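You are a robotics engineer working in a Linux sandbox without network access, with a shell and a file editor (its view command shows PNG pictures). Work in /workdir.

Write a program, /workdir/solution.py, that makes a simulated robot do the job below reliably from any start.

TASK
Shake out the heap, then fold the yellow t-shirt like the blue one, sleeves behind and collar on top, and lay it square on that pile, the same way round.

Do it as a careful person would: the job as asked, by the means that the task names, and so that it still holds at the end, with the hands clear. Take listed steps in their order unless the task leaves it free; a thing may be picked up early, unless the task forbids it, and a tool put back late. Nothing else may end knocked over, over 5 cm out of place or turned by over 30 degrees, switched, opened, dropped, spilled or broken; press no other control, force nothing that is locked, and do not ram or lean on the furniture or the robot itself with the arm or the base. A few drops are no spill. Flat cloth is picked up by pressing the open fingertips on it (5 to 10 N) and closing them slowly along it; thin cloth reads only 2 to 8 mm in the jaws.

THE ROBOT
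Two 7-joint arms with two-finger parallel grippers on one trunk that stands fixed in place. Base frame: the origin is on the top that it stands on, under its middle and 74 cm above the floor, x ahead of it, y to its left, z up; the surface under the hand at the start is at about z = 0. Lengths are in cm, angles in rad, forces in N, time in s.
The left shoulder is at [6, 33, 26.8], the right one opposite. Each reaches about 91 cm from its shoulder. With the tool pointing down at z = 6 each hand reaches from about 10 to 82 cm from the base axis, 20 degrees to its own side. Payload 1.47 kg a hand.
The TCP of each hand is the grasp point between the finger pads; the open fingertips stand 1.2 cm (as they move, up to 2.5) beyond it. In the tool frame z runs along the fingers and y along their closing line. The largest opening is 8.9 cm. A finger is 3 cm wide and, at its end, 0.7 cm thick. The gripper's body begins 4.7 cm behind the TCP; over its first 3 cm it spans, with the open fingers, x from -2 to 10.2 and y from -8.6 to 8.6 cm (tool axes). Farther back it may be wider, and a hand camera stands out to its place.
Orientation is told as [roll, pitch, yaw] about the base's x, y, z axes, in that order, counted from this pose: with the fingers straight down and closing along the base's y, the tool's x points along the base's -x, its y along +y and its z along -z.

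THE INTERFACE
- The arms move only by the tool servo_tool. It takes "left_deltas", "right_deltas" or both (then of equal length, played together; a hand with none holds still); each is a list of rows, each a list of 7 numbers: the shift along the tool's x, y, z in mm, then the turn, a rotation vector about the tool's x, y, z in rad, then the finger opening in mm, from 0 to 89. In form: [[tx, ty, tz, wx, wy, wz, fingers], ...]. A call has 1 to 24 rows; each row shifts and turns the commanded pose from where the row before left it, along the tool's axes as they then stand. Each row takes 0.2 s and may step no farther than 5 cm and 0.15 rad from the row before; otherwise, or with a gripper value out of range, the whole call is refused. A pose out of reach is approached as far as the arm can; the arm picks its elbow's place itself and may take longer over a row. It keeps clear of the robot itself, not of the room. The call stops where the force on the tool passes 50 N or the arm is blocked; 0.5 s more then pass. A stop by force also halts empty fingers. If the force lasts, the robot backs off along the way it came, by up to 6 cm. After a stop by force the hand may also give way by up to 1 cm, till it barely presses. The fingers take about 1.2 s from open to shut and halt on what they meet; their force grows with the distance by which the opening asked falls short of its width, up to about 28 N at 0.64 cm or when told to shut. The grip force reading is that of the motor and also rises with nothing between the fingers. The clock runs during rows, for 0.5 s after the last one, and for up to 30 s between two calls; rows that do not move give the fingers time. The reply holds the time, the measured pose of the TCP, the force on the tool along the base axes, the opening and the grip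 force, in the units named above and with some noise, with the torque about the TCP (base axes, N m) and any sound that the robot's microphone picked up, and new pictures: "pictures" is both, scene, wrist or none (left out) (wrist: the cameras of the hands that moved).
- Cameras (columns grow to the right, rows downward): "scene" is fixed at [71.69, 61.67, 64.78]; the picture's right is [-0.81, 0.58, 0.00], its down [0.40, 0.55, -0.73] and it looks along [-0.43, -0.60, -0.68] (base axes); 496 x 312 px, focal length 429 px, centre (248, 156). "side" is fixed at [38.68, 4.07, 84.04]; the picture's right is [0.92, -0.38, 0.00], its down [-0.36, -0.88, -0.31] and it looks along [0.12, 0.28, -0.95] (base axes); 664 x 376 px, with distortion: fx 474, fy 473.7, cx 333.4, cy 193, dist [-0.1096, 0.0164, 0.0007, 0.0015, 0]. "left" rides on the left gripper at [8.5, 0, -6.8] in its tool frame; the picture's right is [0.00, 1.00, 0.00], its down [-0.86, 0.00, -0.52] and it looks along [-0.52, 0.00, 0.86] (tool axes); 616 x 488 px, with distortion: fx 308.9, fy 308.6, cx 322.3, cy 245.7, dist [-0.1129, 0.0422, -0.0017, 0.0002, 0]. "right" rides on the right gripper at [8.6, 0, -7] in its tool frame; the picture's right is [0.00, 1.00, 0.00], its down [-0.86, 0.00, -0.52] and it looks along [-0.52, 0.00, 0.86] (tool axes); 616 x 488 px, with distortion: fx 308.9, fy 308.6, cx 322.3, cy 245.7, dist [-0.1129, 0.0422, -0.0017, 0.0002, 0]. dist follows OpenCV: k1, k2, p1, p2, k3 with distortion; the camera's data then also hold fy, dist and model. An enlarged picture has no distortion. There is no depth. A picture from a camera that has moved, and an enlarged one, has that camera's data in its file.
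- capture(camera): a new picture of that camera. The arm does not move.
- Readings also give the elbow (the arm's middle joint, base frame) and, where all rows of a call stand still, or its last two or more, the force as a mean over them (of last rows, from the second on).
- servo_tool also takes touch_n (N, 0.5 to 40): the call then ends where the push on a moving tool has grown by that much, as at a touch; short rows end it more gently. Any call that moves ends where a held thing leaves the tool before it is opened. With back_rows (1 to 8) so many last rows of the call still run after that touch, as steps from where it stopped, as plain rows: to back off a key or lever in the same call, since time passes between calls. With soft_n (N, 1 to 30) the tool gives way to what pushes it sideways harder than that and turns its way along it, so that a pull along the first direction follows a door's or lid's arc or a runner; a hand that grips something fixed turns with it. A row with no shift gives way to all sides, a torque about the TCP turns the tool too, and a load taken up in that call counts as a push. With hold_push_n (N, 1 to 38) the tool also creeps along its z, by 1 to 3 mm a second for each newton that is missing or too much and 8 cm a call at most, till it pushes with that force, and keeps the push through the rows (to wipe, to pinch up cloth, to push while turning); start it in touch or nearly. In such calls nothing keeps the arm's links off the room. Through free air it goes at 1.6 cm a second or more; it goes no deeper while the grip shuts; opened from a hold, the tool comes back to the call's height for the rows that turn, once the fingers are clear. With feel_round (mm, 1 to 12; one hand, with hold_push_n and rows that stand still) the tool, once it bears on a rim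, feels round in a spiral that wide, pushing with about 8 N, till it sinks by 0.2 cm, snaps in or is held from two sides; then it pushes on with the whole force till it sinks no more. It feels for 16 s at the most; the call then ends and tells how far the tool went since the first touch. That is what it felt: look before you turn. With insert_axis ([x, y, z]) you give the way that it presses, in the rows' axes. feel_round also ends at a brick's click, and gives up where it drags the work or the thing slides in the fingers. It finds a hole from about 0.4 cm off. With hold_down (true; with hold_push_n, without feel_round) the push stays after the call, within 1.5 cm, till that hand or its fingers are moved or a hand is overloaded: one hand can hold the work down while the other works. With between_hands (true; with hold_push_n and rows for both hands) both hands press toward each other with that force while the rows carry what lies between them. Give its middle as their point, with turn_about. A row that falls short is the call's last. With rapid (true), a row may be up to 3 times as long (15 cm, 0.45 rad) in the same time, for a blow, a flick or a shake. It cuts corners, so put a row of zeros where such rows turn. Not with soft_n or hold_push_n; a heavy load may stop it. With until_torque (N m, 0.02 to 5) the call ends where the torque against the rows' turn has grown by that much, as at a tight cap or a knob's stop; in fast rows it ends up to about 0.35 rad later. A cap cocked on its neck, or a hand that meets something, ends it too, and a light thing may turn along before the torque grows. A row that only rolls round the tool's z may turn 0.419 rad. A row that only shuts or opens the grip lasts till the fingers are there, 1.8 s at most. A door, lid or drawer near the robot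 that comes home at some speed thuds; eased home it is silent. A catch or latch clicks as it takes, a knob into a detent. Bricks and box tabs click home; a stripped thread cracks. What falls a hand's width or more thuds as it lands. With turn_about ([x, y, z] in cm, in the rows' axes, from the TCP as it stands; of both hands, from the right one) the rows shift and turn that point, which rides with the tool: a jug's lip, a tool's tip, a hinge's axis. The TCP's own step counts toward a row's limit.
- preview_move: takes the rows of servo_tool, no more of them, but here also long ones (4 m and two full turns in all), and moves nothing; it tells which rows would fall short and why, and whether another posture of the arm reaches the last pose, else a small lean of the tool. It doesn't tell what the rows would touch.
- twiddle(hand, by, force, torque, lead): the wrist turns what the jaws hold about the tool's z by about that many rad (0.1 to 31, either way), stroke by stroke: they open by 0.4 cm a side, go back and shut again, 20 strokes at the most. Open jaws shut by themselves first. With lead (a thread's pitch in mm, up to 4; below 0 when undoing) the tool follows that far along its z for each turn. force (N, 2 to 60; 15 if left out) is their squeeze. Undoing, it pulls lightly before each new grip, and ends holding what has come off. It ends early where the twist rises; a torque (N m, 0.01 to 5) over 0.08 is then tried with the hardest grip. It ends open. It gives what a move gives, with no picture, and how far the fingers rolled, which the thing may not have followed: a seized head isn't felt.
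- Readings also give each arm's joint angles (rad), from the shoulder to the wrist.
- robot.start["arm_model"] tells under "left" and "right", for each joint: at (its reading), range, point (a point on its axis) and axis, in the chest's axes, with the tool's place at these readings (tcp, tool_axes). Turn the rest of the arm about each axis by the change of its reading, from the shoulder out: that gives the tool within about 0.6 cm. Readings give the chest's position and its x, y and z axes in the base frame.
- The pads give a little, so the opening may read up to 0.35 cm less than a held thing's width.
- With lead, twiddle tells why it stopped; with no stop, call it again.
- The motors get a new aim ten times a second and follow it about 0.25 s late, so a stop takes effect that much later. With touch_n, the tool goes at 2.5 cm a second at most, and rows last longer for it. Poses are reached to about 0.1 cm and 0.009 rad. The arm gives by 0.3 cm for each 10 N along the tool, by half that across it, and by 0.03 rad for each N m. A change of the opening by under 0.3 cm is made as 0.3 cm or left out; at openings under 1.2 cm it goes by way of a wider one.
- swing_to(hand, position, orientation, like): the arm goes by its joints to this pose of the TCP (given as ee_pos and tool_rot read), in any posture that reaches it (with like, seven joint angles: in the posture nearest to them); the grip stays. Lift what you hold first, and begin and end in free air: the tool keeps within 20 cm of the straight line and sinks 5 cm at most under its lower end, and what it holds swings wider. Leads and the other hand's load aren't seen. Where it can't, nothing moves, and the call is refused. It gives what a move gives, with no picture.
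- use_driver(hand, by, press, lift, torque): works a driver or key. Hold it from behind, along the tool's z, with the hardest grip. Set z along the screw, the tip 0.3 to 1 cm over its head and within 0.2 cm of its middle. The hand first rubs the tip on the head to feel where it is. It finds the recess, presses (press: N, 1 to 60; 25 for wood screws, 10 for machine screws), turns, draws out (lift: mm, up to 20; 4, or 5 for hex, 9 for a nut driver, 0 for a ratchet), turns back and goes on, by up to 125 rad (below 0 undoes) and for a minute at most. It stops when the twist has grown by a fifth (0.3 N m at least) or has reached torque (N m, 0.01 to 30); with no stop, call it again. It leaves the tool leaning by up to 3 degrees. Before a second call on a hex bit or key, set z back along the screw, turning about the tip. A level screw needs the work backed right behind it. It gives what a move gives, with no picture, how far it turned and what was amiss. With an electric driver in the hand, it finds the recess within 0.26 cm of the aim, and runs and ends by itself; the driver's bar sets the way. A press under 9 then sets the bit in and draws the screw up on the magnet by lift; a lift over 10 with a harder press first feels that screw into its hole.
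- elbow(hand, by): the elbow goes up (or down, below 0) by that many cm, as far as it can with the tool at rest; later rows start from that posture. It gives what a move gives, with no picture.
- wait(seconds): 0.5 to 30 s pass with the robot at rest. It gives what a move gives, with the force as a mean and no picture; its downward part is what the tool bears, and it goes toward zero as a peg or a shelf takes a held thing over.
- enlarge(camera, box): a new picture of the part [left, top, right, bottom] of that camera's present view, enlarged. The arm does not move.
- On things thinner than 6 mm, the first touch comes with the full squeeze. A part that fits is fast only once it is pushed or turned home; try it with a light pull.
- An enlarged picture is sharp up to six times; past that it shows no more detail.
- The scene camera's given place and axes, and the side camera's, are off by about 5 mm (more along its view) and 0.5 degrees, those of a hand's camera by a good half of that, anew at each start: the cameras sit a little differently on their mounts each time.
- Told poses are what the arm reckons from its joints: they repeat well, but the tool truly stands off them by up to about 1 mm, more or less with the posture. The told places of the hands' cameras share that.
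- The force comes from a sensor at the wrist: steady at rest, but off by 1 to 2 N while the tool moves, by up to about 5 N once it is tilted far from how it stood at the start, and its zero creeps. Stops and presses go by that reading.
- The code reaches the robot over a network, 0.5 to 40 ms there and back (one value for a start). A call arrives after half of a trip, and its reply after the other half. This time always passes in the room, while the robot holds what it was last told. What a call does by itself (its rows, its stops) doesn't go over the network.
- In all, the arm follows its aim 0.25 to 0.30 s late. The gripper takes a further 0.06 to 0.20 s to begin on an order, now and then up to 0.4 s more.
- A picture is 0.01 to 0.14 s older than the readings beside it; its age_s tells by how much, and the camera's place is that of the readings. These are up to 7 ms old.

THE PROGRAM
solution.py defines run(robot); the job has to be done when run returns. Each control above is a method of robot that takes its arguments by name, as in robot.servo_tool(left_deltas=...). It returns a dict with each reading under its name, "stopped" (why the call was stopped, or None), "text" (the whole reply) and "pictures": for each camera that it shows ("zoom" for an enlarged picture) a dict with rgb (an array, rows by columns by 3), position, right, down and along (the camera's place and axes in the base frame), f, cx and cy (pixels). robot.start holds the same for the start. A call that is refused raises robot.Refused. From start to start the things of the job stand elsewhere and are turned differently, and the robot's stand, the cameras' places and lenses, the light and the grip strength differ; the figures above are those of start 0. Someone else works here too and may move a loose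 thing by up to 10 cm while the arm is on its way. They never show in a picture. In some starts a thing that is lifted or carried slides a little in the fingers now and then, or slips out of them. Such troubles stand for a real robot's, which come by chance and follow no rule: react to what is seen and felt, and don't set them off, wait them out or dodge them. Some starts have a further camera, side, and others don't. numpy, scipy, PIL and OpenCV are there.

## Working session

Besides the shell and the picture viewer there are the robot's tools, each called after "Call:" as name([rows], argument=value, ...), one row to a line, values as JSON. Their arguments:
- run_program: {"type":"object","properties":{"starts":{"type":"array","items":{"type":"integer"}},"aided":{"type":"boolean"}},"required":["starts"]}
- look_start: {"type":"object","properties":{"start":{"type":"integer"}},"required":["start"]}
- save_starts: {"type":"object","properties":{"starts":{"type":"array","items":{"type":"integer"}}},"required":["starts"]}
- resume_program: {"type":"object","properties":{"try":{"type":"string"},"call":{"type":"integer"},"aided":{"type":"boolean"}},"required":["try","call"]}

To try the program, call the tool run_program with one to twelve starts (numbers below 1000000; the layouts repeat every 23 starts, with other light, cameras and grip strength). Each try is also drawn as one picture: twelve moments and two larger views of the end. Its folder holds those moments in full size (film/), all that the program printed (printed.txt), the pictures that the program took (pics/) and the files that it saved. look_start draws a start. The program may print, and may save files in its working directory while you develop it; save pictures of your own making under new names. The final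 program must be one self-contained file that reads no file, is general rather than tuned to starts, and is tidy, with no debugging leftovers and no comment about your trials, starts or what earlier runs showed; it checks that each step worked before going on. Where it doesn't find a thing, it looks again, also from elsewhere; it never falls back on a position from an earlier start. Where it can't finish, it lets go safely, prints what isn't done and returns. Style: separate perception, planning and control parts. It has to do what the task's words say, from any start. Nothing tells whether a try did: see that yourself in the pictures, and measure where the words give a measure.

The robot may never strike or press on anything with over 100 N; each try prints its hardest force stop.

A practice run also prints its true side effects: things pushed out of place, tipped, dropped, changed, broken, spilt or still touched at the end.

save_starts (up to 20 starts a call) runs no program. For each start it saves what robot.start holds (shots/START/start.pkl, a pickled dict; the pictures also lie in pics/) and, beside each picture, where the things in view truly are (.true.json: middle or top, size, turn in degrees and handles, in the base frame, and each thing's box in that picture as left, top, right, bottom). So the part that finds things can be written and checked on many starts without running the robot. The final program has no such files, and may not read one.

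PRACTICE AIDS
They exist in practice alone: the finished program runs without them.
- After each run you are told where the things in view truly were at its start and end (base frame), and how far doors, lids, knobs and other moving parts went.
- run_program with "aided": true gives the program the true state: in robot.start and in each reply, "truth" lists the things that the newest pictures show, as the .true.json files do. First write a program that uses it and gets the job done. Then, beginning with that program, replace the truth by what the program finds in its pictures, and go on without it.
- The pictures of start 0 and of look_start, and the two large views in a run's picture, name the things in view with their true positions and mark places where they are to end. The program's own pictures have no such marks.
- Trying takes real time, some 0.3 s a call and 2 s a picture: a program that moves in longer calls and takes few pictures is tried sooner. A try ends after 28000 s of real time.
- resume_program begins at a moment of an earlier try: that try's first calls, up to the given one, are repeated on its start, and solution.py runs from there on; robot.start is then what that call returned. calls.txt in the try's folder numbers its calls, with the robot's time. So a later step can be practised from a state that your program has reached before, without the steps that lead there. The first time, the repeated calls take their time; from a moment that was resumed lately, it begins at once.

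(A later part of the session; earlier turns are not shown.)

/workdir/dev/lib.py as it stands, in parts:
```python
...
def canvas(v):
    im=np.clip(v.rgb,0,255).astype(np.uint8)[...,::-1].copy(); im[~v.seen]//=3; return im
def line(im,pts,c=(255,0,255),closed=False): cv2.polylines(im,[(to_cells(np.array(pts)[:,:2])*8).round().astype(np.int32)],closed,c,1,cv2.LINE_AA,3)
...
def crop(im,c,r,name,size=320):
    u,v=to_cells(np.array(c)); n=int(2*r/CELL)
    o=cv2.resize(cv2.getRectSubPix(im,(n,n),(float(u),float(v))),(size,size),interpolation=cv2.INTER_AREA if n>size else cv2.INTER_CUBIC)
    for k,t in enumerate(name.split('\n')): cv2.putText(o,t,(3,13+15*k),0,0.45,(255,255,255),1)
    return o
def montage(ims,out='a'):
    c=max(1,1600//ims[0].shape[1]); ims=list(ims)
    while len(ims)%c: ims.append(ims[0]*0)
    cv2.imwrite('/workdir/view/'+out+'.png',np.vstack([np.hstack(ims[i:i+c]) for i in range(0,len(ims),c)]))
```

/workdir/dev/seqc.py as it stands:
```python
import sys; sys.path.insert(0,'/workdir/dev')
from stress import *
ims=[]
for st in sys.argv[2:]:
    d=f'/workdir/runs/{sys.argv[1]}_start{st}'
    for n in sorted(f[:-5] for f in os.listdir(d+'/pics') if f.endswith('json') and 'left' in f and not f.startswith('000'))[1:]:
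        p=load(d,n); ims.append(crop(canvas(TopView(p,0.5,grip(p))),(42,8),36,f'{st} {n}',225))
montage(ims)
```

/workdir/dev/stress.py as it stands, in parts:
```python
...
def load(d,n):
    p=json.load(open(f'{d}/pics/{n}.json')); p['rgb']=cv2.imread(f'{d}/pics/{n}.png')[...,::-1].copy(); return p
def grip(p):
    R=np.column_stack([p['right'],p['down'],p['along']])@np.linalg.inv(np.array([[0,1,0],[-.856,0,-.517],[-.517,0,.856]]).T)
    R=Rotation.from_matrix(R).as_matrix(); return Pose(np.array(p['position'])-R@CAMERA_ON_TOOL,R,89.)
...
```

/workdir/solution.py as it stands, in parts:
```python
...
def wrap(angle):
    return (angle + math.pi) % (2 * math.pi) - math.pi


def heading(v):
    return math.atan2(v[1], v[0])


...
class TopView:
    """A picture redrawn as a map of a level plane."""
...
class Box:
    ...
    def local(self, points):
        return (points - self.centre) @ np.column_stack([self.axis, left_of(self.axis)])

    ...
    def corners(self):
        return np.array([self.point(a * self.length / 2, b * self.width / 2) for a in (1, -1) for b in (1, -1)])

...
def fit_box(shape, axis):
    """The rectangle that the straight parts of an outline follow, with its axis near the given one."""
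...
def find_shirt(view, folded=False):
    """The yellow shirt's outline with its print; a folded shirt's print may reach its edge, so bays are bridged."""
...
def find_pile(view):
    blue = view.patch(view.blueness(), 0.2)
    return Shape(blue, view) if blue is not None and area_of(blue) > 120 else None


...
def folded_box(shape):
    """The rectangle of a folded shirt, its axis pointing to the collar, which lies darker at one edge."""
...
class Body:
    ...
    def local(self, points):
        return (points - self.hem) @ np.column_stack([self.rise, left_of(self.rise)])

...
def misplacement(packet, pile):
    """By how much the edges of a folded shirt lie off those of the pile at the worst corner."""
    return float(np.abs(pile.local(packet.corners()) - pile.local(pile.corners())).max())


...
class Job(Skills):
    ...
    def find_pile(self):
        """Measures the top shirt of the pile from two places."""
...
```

View /workdir/view/a.png

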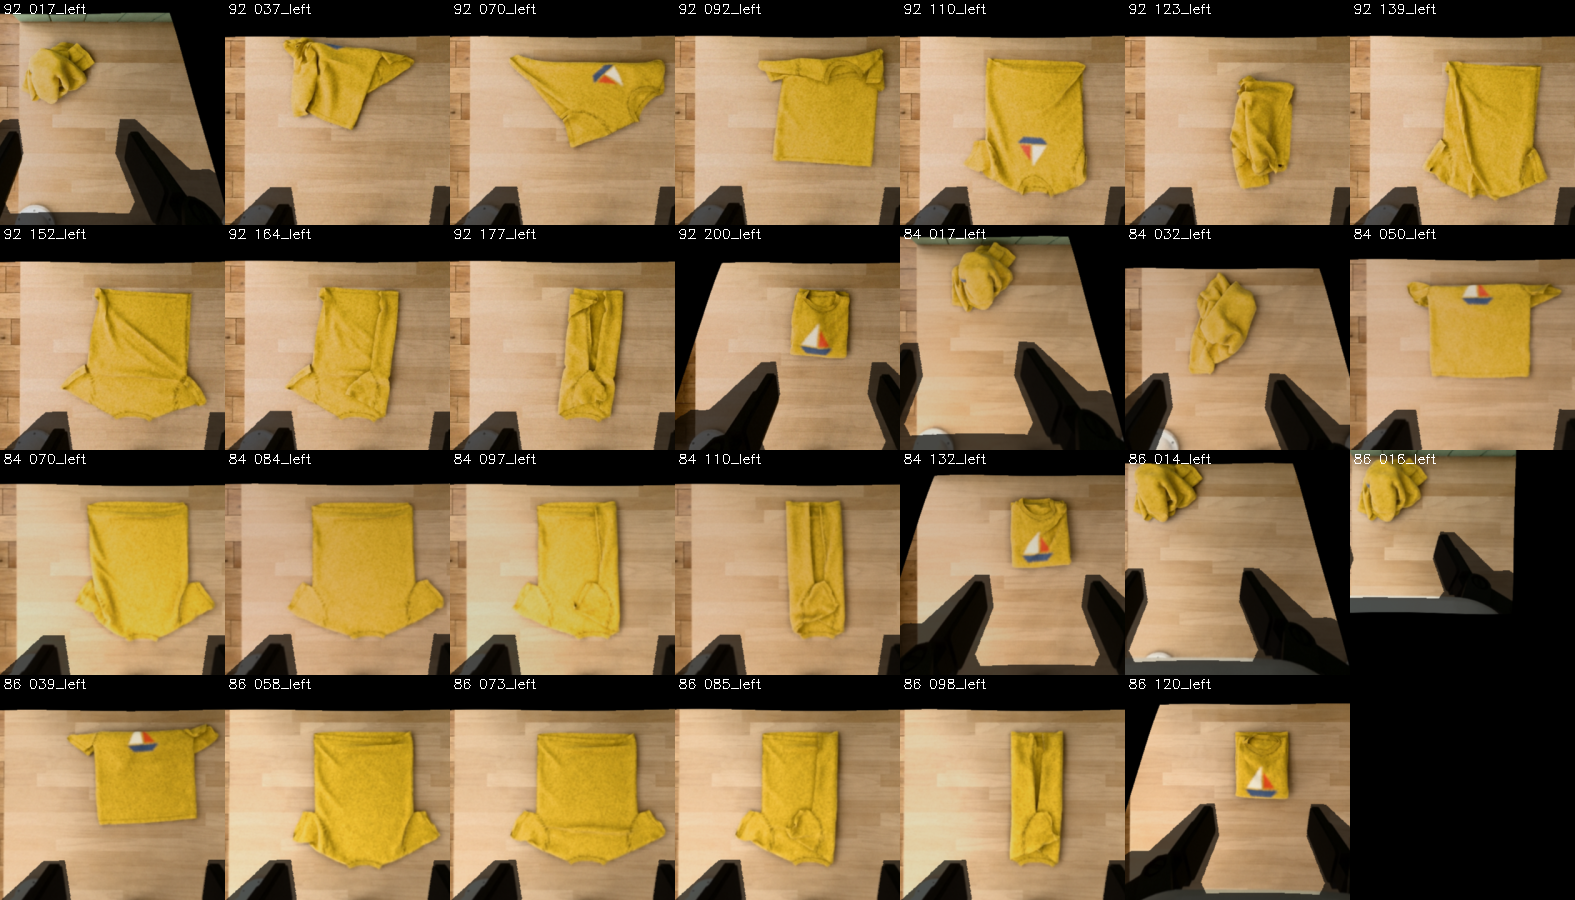

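Call:
run_program(starts=[94,95,96,97,98,99,100,101,102,103,104,105], aided=false)

```text
start 94: the program ran to its end; ended at 285 s after 130 calls; force stops 0; side effects: none; picture: runs/033_start94/film.png
truly, at the start (base frame, cm): yellow t-shirt middle [58.9, 17.8, 3.2], its own corners (two of the hem, then the upper outer ends) [[51.5, 14.8, 0.1], [58.1, 17.9, 0.1], [66.7, 10.0, 0.1], [51.2, 23.3, 0.1]], the middle of its top edge [67.6, 18.3, 0.5], 21% lying open
truly, at the end (base frame, cm): yellow t-shirt middle [26.7, -48.9, 5.4], its own corners (two of the hem, then the upper outer ends) [[37.2, -47.8, 4.8], [36.4, -50.1, 5.3], [27.3, -44.1, 6.1], [24.6, -47.9, 4.9]], the middle of its top edge [37.5, -47.9, 5.0], 25% lying open; folded blue t-shirt middle [28.2, -49.1, 3.1], turned -90.0 degrees; folded green t-shirt middle [28.5, -49.1, 1.0], turned -91.0 degrees; checked napkin middle [54.8, -50.4, 2.2], its own corners [[63.6, -44.7, 0.1], [57.5, -55.5, 0.1], [56.9, -58.0, 0.1], [44.1, -38.5, 0.1]], 26% lying open
The yellow shirt lies folded on the pile.

start 95: the program ran to its end; ended at 285 s after 132 calls; force stops 0; side effects: none; picture: runs/033_start95/film.png
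truly, at the start (base frame, cm): yellow t-shirt middle [59.3, 20.0, 3.2], its own corners (two of the hem, then the upper outer ends) [[51.7, 22.3, 0.1], [58.8, 20.5, 0.1], [60.5, 9.0, 0.1], [56.8, 29.1, 0.1]], the middle of its top edge [66.4, 14.9, 0.5], 21% lying open
truly, at the end (base frame, cm): yellow t-shirt middle [27.8, -48.8, 5.3], its own corners (two of the hem, then the upper outer ends) [[39.1, -47.3, 5.0], [38.7, -50.0, 5.3], [25.6, -43.6, 6.2], [28.7, -49.8, 4.6]], the middle of its top edge [38.1, -48.6, 5.3], 25% lying open; folded blue t-shirt middle [28.4, -48.8, 3.1], turned -89.0 degrees; folded green t-shirt middle [28.7, -48.8, 1.0], turned -90.0 degrees; checked napkin middle [54.8, -50.4, 2.2], its own corners [[63.7, -44.6, 0.1], [57.5, -55.5, 0.1], [56.9, -58.0, 0.1], [44.1, -38.5, 0.1]], 26% lying open
The yellow shirt lies folded on the pile.

start 96: the program ran to its end; ended at 259 s after 123 calls; force stops 0; side effects: none; picture: runs/033_start96/film.png
truly, at the start (base frame, cm): yellow t-shirt middle [65.7, 32.2, 3.2], its own corners (two of the hem, then the upper outer ends) [[57.8, 32.7, 0.1], [65.1, 32.6, 0.1], [69.4, 21.7, 0.1], [61.3, 40.5, 0.1]], the middle of its top edge [73.8, 28.8, 0.5], 21% lying open
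truly, at the end (base frame, cm): yellow t-shirt middle [31.3, -44.6, 5.3], its own corners (two of the hem, then the upper outer ends) [[41.3, -42.8, 4.4], [41.3, -47.5, 4.9], [31.2, -39.2, 5.7], [35.5, -49.3, 5.1]], the middle of its top edge [42.3, -44.4, 4.4], 26% lying open; folded blue t-shirt middle [32.5, -45.1, 3.1], turned -86.0 degrees; folded green t-shirt middle [33.0, -44.8, 1.0], turned -87.0 degrees; checked napkin middle [59.8, -45.4, 2.2], its own corners [[68.6, -39.7, 0.1], [62.5, -50.5, 0.1], [61.9, -53.0, 0.1], [49.1, -33.5, 0.1]], 26% lying open
The yellow shirt lies folded on the pile.

start 97: the program ran to its end; ended at 247 s after 116 calls; force stops 0; side effects: none; picture: runs/033_start97/film.png
truly, at the start (base frame, cm): yellow t-shirt middle [64.4, 26.9, 3.2], its own corners (two of the hem, then the upper outer ends) [[56.7, 28.8, 0.1], [63.8, 27.4, 0.1], [66.2, 16.0, 0.1], [61.4, 35.9, 0.1]], the middle of its top edge [71.7, 22.2, 0.5], 21% lying open
truly, at the end (base frame, cm): yellow t-shirt middle [30.4, -44.2, 5.4], its own corners (two of the hem, then the upper outer ends) [[41.3, -43.8, 4.6], [40.8, -46.1, 5.0], [31.8, -37.6, 6.0], [29.7, -43.1, 5.1]], the middle of its top edge [41.1, -45.6, 5.2], 24% lying open; folded blue t-shirt middle [31.6, -44.6, 3.1], turned -92.0 degrees; folded green t-shirt middle [31.9, -44.8, 1.0], turned -93.0 degrees; checked napkin middle [59.8, -45.4, 2.2], its own corners [[68.6, -39.7, 0.1], [62.5, -50.5, 0.1], [61.9, -53.0, 0.1], [49.1, -33.5, 0.1]], 26% lying open
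The yellow shirt lies folded on the pile.

start 98: the program ran to its end; ended at 281 s after 128 calls; force stops 0; side effects: none; picture: runs/033_start98/film.png
truly, at the start (base frame, cm): yellow t-shirt middle [61.7, 38.1, 3.2], its own corners (two of the hem, then the upper outer ends) [[53.9, 37.4, 0.1], [61.1, 38.4, 0.1], [67.1, 28.4, 0.1], [56.0, 45.6, 0.1]], the middle of its top edge [70.2, 36.2, 0.5], 20% lying open
truly, at the end (base frame, cm): yellow t-shirt middle [26.1, -39.5, 5.4], its own corners (two of the hem, then the upper outer ends) [[36.8, -39.5, 5.3], [36.1, -41.6, 5.8], [26.9, -33.9, 5.5], [23.7, -38.3, 5.2]], the middle of its top edge [36.2, -39.0, 6.0], 24% lying open; folded blue t-shirt middle [26.3, -39.6, 3.1], turned -93.0 degrees; folded green t-shirt middle [26.5, -39.9, 1.0], turned -94.0 degrees; checked napkin middle [54.8, -40.4, 2.2], its own corners [[63.6, -34.7, 0.1], [57.5, -45.5, 0.1], [56.9, -48.0, 0.1], [44.1, -28.5, 0.1]], 26% lying open
The yellow shirt lies folded on the pile.

start 99: the program ran to its end; ended at 261 s after 123 calls; force stops 0; side effects: none; picture: runs/033_start99/film.png
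truly, at the start (base frame, cm): yellow t-shirt middle [58.0, 17.6, 3.2], its own corners (two of the hem, then the upper outer ends) [[50.2, 19.4, 0.1], [57.4, 18.1, 0.1], [59.9, 6.7, 0.1], [54.9, 26.5, 0.1]], the middle of its top edge [65.3, 13.0, 0.5], 21% lying open
truly, at the end (base frame, cm): yellow t-shirt middle [28.3, -49.4, 5.4], its own corners (two of the hem, then the upper outer ends) [[39.9, -47.0, 5.1], [37.4, -51.1, 5.7], [27.1, -45.1, 5.5], [28.5, -49.7, 4.7]], the middle of its top edge [38.6, -49.4, 5.4], 25% lying open; folded blue t-shirt middle [28.7, -50.0, 3.1], turned -90.0 degrees; folded green t-shirt middle [29.0, -49.9, 1.0], turned -90.0 degrees; checked napkin middle [54.8, -50.4, 2.2], its own corners [[63.6, -44.7, 0.1], [57.5, -55.5, 0.1], [56.9, -58.0, 0.1], [44.1, -38.5, 0.1]], 26% lying open
The yellow shirt lies folded on the pile.

start 100: the program ran to its end; ended at 240 s after 114 calls; force stops 0; side effects: none; picture: runs/033_start100/film.png
truly, at the start (base frame, cm): yellow t-shirt middle [58.5, 34.7, 3.2], its own corners (two of the hem, then the upper outer ends) [[50.7, 33.1, 0.1], [57.8, 35.0, 0.1], [64.8, 25.7, 0.1], [51.9, 41.5, 0.1]], the middle of its top edge [67.1, 33.8, 0.5], 21% lying open
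truly, at the end (base frame, cm): yellow t-shirt middle [26.9, -38.8, 5.4], its own corners (two of the hem, then the upper outer ends) [[38.5, -39.2, 4.7], [36.6, -40.8, 5.6], [26.8, -32.8, 5.8], [23.4, -39.9, 4.7]], the middle of its top edge [37.7, -37.8, 5.5], 24% lying open; folded blue t-shirt middle [28.4, -39.4, 3.1], turned -91.0 degrees; folded green t-shirt middle [28.7, -39.5, 1.0], turned -92.0 degrees; checked napkin middle [54.8, -40.4, 2.2], its own corners [[63.6, -34.7, 0.1], [57.5, -45.5, 0.1], [56.9, -48.0, 0.1], [44.1, -28.5, 0.1]], 26% lying open
The yellow shirt lies folded on the pile.

start 101: the program ran to its end; ended at 260 s after 120 calls; force stops 0; side effects: none; picture: runs/033_start101/film.png
truly, at the start (base frame, cm): yellow t-shirt middle [54.8, 16.6, 3.2], its own corners (two of the hem, then the upper outer ends) [[47.0, 15.0, 0.1], [54.1, 16.9, 0.1], [61.1, 7.6, 0.1], [48.2, 23.4, 0.1]], the middle of its top edge [63.4, 15.6, 0.5], 20% lying open
truly, at the end (base frame, cm): yellow t-shirt middle [25.8, -47.4, 5.4], its own corners (two of the hem, then the upper outer ends) [[36.4, -49.5, 4.9], [34.1, -51.4, 5.7], [27.4, -42.3, 5.5], [26.1, -44.6, 5.1]], the middle of its top edge [36.1, -48.9, 5.4], 23% lying open; folded blue t-shirt middle [26.5, -48.6, 3.1], turned -99.0 degrees; folded green t-shirt middle [26.7, -49.3, 1.0], turned -100.0 degrees; checked napkin middle [54.8, -50.4, 2.2], its own corners [[63.6, -44.7, 0.1], [57.5, -55.5, 0.1], [56.9, -58.0, 0.1], [44.1, -38.5, 0.1]], 26% lying open
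The yellow shirt lies folded on the pile.

start 102: the program ran to its end; ended at 359 s after 157 calls; force stops 0; side effects: none; picture: runs/033_start102/film.png
truly, at the start (base frame, cm): yellow t-shirt middle [59.6, 22.4, 3.2], its own corners (two of the hem, then the upper outer ends) [[51.7, 22.2, 0.1], [59.0, 22.8, 0.1], [64.3, 12.4, 0.1], [54.4, 30.3, 0.1]], the middle of its top edge [67.9, 19.9, 0.5], 20% lying open
truly, at the end (base frame, cm): yellow t-shirt middle [25.9, -48.3, 5.3], its own corners (two of the hem, then the upper outer ends) [[36.1, -46.7, 4.8], [34.3, -49.4, 5.4], [26.8, -42.9, 5.7], [25.4, -51.5, 5.3]], the middle of its top edge [36.8, -48.3, 4.7], 25% lying open; folded blue t-shirt middle [27.4, -48.8, 3.1], turned -89.0 degrees; folded green t-shirt middle [27.9, -48.7, 1.0], turned -89.0 degrees; checked napkin middle [54.8, -50.4, 2.2], its own corners [[63.6, -44.7, 0.1], [57.5, -55.5, 0.1], [56.9, -58.0, 0.1], [44.1, -38.5, 0.1]], 26% lying open
The yellow shirt lies folded on the pile.

start 103: the program ran to its end; ended at 249 s after 118 calls; force stops 0; side effects: none; picture: runs/033_start103/film.png
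truly, at the start (base frame, cm): yellow t-shirt middle [49.8, 25.9, 3.2], its own corners (two of the hem, then the upper outer ends) [[42.0, 27.3, 0.1], [49.3, 26.4, 0.1], [52.3, 15.1, 0.1], [46.3, 34.7, 0.1]], the middle of its top edge [57.4, 21.7, 0.5], 20% lying open
truly, at the end (base frame, cm): yellow t-shirt middle [24.7, -48.4, 5.4], its own corners (two of the hem, then the upper outer ends) [[35.7, -48.1, 5.5], [34.0, -53.7, 5.3], [26.5, -43.5, 5.4], [22.8, -48.7, 4.7]], the middle of its top edge [35.3, -49.6, 5.3], 25% lying open; folded blue t-shirt middle [25.9, -48.8, 3.1], turned -98.0 degrees; folded green t-shirt middle [26.1, -49.5, 1.0], turned -99.0 degrees; checked napkin middle [54.8, -50.4, 2.2], its own corners [[63.6, -44.7, 0.1], [57.5, -55.5, 0.1], [56.9, -58.0, 0.1], [44.1, -38.5, 0.1]], 26% lying open
The yellow shirt lies folded on the pile.

start 104: the program ran to its end; ended at 732 s after 325 calls; force stops 0; side effects: none; picture: runs/033_start104/film.png
truly, at the start (base frame, cm): yellow t-shirt middle [63.8, 24.7, 3.2], its own corners (two of the hem, then the upper outer ends) [[55.9, 23.9, 0.1], [63.1, 25.0, 0.1], [69.1, 15.1, 0.1], [57.9, 32.2, 0.1]], the middle of its top edge [72.2, 22.8, 0.5], 21% lying open
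truly, at the end (base frame, cm): yellow t-shirt middle [30.5, -44.6, 5.4], its own corners (two of the hem, then the upper outer ends) [[40.1, -42.4, 5.2], [39.4, -45.4, 5.7], [32.8, -38.7, 5.6], [28.6, -42.5, 5.1]], the middle of its top edge [41.3, -43.7, 4.5], 25% lying open; folded blue t-shirt middle [32.1, -45.0, 3.1], turned -88.0 degrees; folded green t-shirt middle [32.6, -44.8, 1.0], turned -88.0 degrees; checked napkin middle [59.8, -45.4, 2.2], its own corners [[68.6, -39.7, 0.1], [62.5, -50.5, 0.1], [61.9, -53.0, 0.1], [49.1, -33.5, 0.1]], 26% lying open
A step failed: the folded shirt is not right: it does not lie square on the pile.
The yellow shirt lies folded on the pile.

start 105: the program ran to its end; ended at 255 s after 117 calls; force stops 0; side effects: none; picture: runs/033_start105/film.png
truly, at the start (base frame, cm): yellow t-shirt middle [56.2, 25.0, 3.2], its own corners (two of the hem, then the upper outer ends) [[48.3, 24.7, 0.1], [55.6, 25.4, 0.1], [61.0, 15.0, 0.1], [50.9, 32.8, 0.1]], the middle of its top edge [64.6, 22.6, 0.5], 21% lying open
truly, at the end (base frame, cm): yellow t-shirt middle [30.7, -42.9, 5.3], its own corners (two of the hem, then the upper outer ends) [[40.7, -42.4, 4.7], [39.9, -45.1, 5.0], [31.7, -37.9, 5.5], [30.6, -40.7, 5.0]], the middle of its top edge [41.8, -43.1, 4.5], 25% lying open; folded blue t-shirt middle [31.2, -43.4, 3.1], turned -93.0 degrees; folded green t-shirt middle [31.4, -43.7, 1.0], turned -94.0 degrees; checked napkin middle [59.8, -45.4, 2.2], its own corners [[68.6, -39.7, 0.1], [62.5, -50.5, 0.1], [61.9, -53.0, 0.1], [49.1, -33.5, 0.1]], 26% lying open
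The yellow shirt lies folded on the pile.
```

```bash
cd /workdir; python3 dev/final.py 033; cp view/a.png view/b.png; python3 dev/seqc.py 033 104 102; cmp solution.py /tmp/solution_032.py && echo same
```

```text
start94 pics 17 size diff +0.2 -0.4 edges F/L/B/R [ 0.4  0.2  0.4 -0.1] corner 0.8 turn +2 out 0.8 collar +0.6 off [-0.4  0.2]
start95 pics 17 size diff -0.5 -0.6 edges F/L/B/R [ 0.3 -0.2 -0.4 -0. ] corner 0.8 turn +1 out 0.3 collar +0.0 off [ 0.4 -0.1]
start96 pics 17 size diff +0.4 +0.0 edges F/L/B/R [0.6 0.8 0.6 0.3] corner 1.0 turn -4 out 0.4 collar +0.6 off [-0.3  0.2]
start97 pics 15 size diff -0.1 -1.0 edges F/L/B/R [ 0.4  0.1  0.4 -0.5] corner 1.1 turn -2 out 0.5 collar -0.4 off [-0.2  0.2]
start98 pics 17 size diff -0.2 -0.8 edges F/L/B/R [ 1.3 -0.2 -0.9 -0.2] corner 1.2 turn +2 out 0.7 collar +0.2 off [0.8 0.1]
start99 pics 16 size diff +0.0 -0.6 edges F/L/B/R [ 1.4  0.3 -0.1 -0.1] corner 0.8 turn -1 out 0.7 collar +0.0 off [0.6 0.2]
tart100 pics 16 size diff +0.2 -0.9 edges F/L/B/R [ 0.   0.4  0.6 -0.7] corner 1.1 turn -1 out 0.3 collar +0.8 off [-0.2  0.5]
tart101 pics 16 size diff -0.4 -1.1 edges F/L/B/R [ 0.9  1.   0.2 -1.1] corner 1.9 turn -3 out 1.1 collar -0.2 off [-0.2  0.9]
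tart102 pics 19 size diff -0.5 +0.4 edges F/L/B/R [0.3 0.9 0.3 0.1] corner 0.6 turn -0 out 0.9 collar -0.6 off [-0.3  0.4]
tart103 pics 16 size diff -0.2 -0.6 edges F/L/B/R [ 0.9 -0.3  0.1  0. ] corner 0.7 turn -1 out 1.0 collar +0.0 off [-0.2 -0.2]
tart104 pics 36 size diff +0.2 -0.7 edges F/L/B/R [ 0.1  0.4  0.6 -0.5] corner 0.9 turn +0 out 0.5 collar +0.0 off [-0.5  0.4]
tart105 pics 14 size diff +0.1 -0.3 edges F/L/B/R [ 1.1  0.2 -0.5  0.1] corner 0.7 turn -0 out 0.4 collar +0.2 off [0.6 0.1]
same
```

View /workdir/view/b.png

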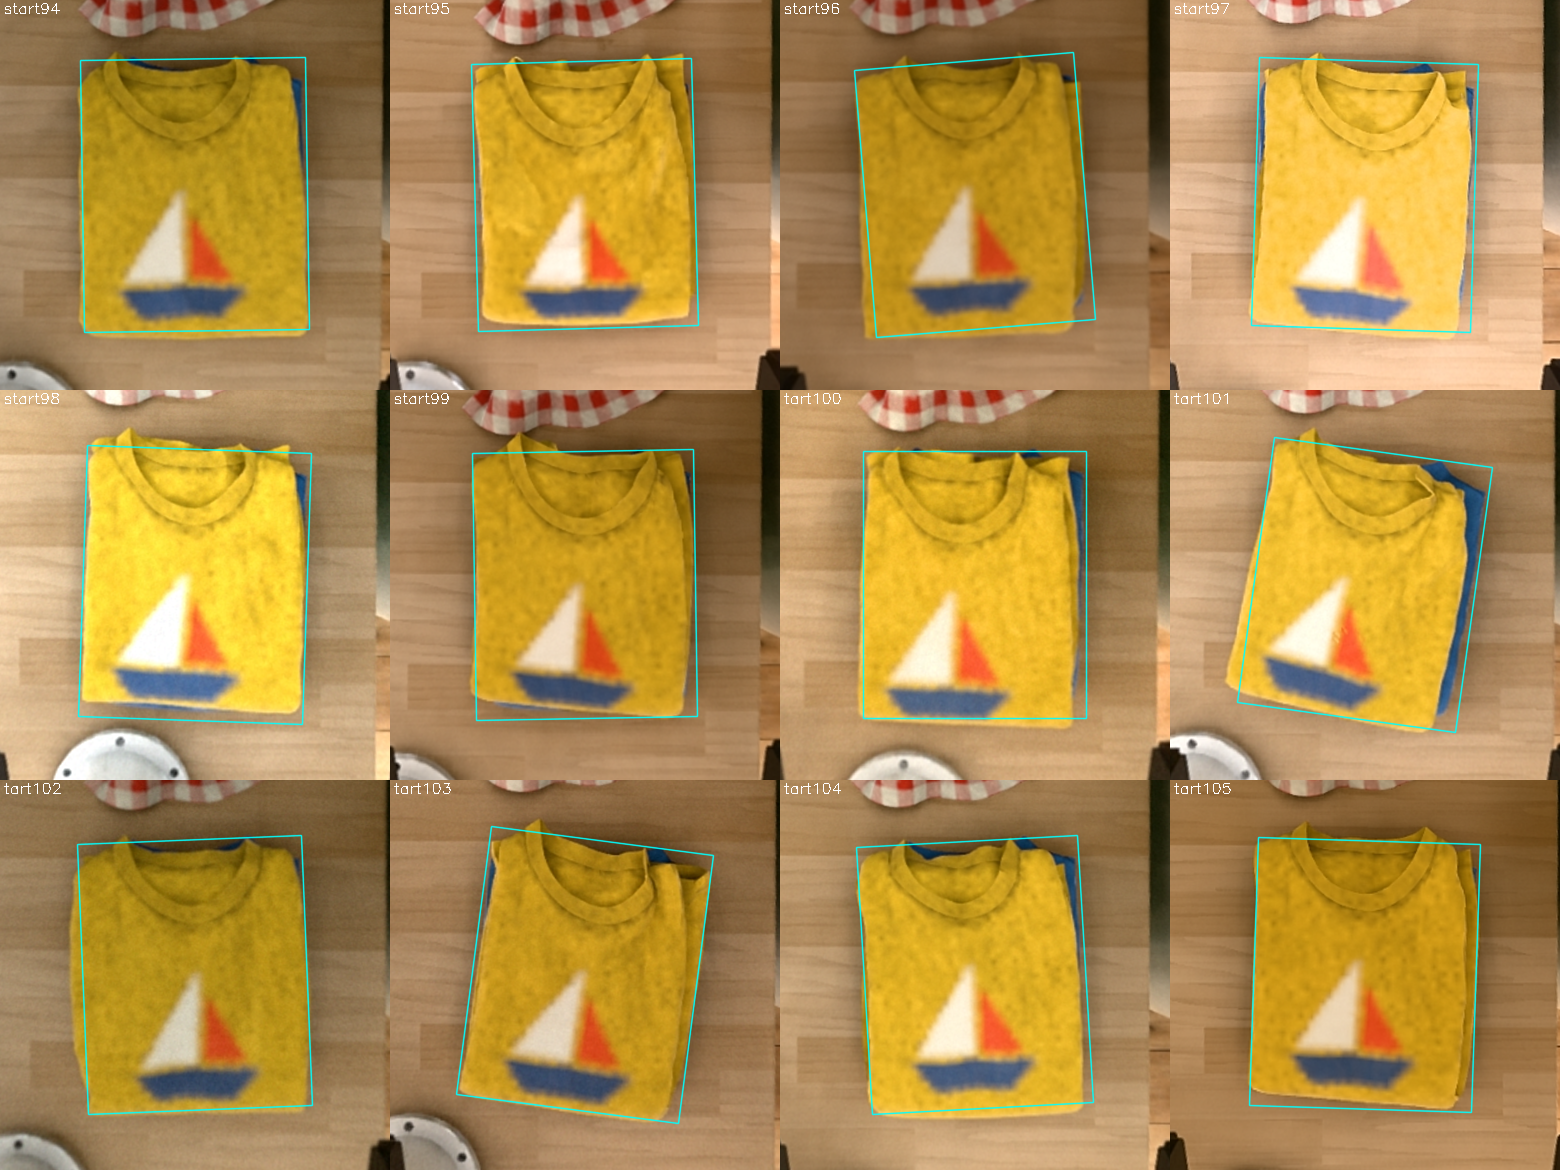

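View /workdir/view/a.png

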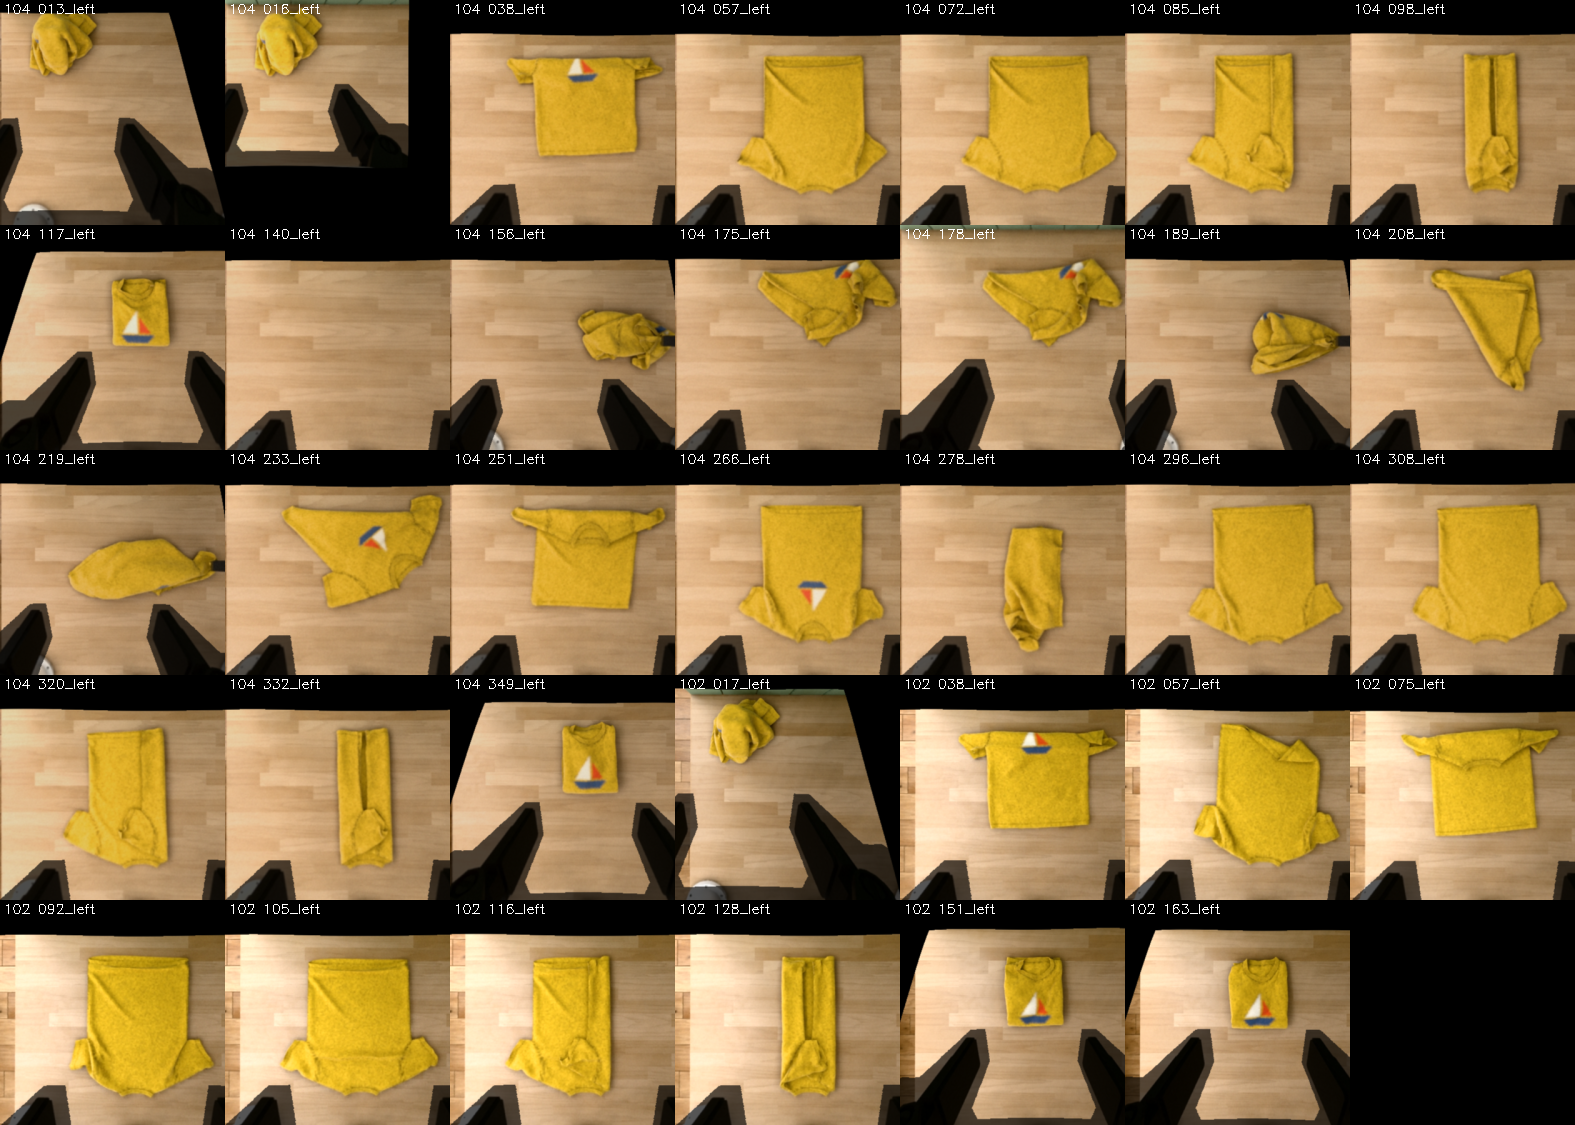

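```bash
cd /workdir; ls runs/033_start104/pics | grep right.png | tr '\n' ' '; cat > /tmp/q.py <<'EOF'
import sys; sys.path.insert(0,'/workdir/dev')
from stress import *
d='/workdir/runs/033_start104'
R=sorted(f[:-5] for f in os.listdir(d+'/pics') if f.endswith('right.json') and not f.startswith('000'))
p=load(d,R[1]); pile=folded_box(find_pile(TopView(p,3.7,grip(p))))
ims=[]
for n in R:
    if 125<int(n[:3])<146:
        p=load(d,n); v=TopView(p,6.2,grip(p)); s=find_shirt(v,True); b=fit_box(s,pile.axis)
        print(n,pile.local(b.centre).round(1),round(b.length,1),round(b.width,1),'turn',round(np.degrees(wrap(heading(b.axis)-heading(pile.axis)))),'corner',round(misplacement(b,pile),1))
        im=canvas(v); line(im,pile.corners()[[0,1,3,2]],(255,255,0),True); ims.append(crop(im,pile.centre,20,n,500))
montage(ims)
EOF
python3 /tmp/q.py; for d in runs/032_* runs/033_*; do n=$(ls $d/pics | grep -v ^000 | grep -c left.png); echo -n "${d##*start}:$n "; done; echo; sed -n '125,140p' runs/033_start102/calls.txt | tr '\n' ';'; grep -nE "print\(|open\(|import " solution.py
```

```text
000_right.png 007_right.png 011_right.png 110_right.png 113_right.png 134_right.png 142_right.png 145_right.png 343_right.png 347_right.png 364_right.png 375_right.png 134_right [-0.3 -1.6] 22.4 16.0 turn 17 corner 5.7
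142_right [-0.1 -1.5] 21.9 16.3 turn 15 corner 5.1
145_right [-0.3 -1.3] 22.3 16.0 turn 19 corner 5.9
82:8 83:8 84:9 85:8 86:9 87:8 88:8 89:8 90:8 91:9 92:12 93:8 100:8 101:8 102:11 103:8 104:25 105:8 94:9 95:9 96:9 97:9 98:9 99:8 
125 285.3 s servo_tool;126 287.8 s servo_tool;127 289.5 s servo_tool;128 291.7 s servo_tool;129 293.8 s servo_tool;130 299.0 s servo_tool;131 299.8 s elbow;132 299.8 s capture;133 303.2 s servo_tool;134 306.9 s swing_to;135 308.8 s servo_tool;136 311.3 s servo_tool;137 314.1 s servo_tool;138 315.6 s servo_tool;139 321.7 s servo_tool;140 323.0 s servo_tool;5:import math
6:from contextlib import suppress
7:from dataclasses import dataclass, replace
9:import cv2
10:import numpy as np
11:from scipy import ndimage, stats
12:from scipy.spatial.transform import Rotation
1546:        print(f"Nothing is done: {trouble}.")
1551:            print("The yellow shirt lies folded on the pile.")
1554:            print(f"A step failed: {trouble}.")
1558:    print("Not done: the yellow shirt does not lie neatly folded on the pile.")
```

View /workdir/view/a.png

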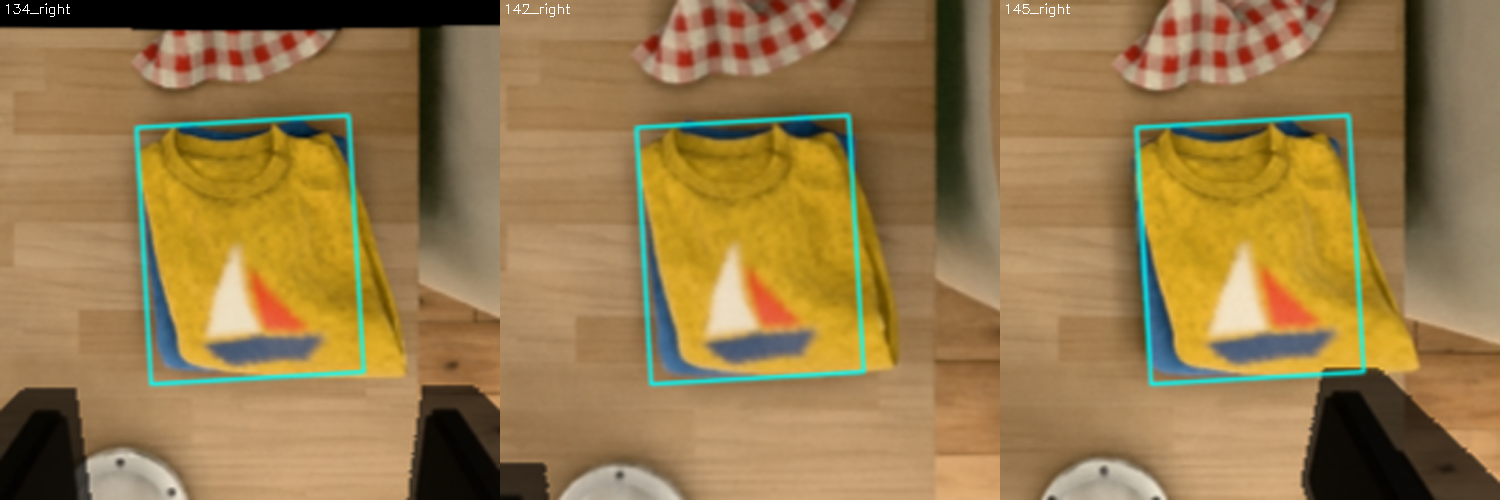

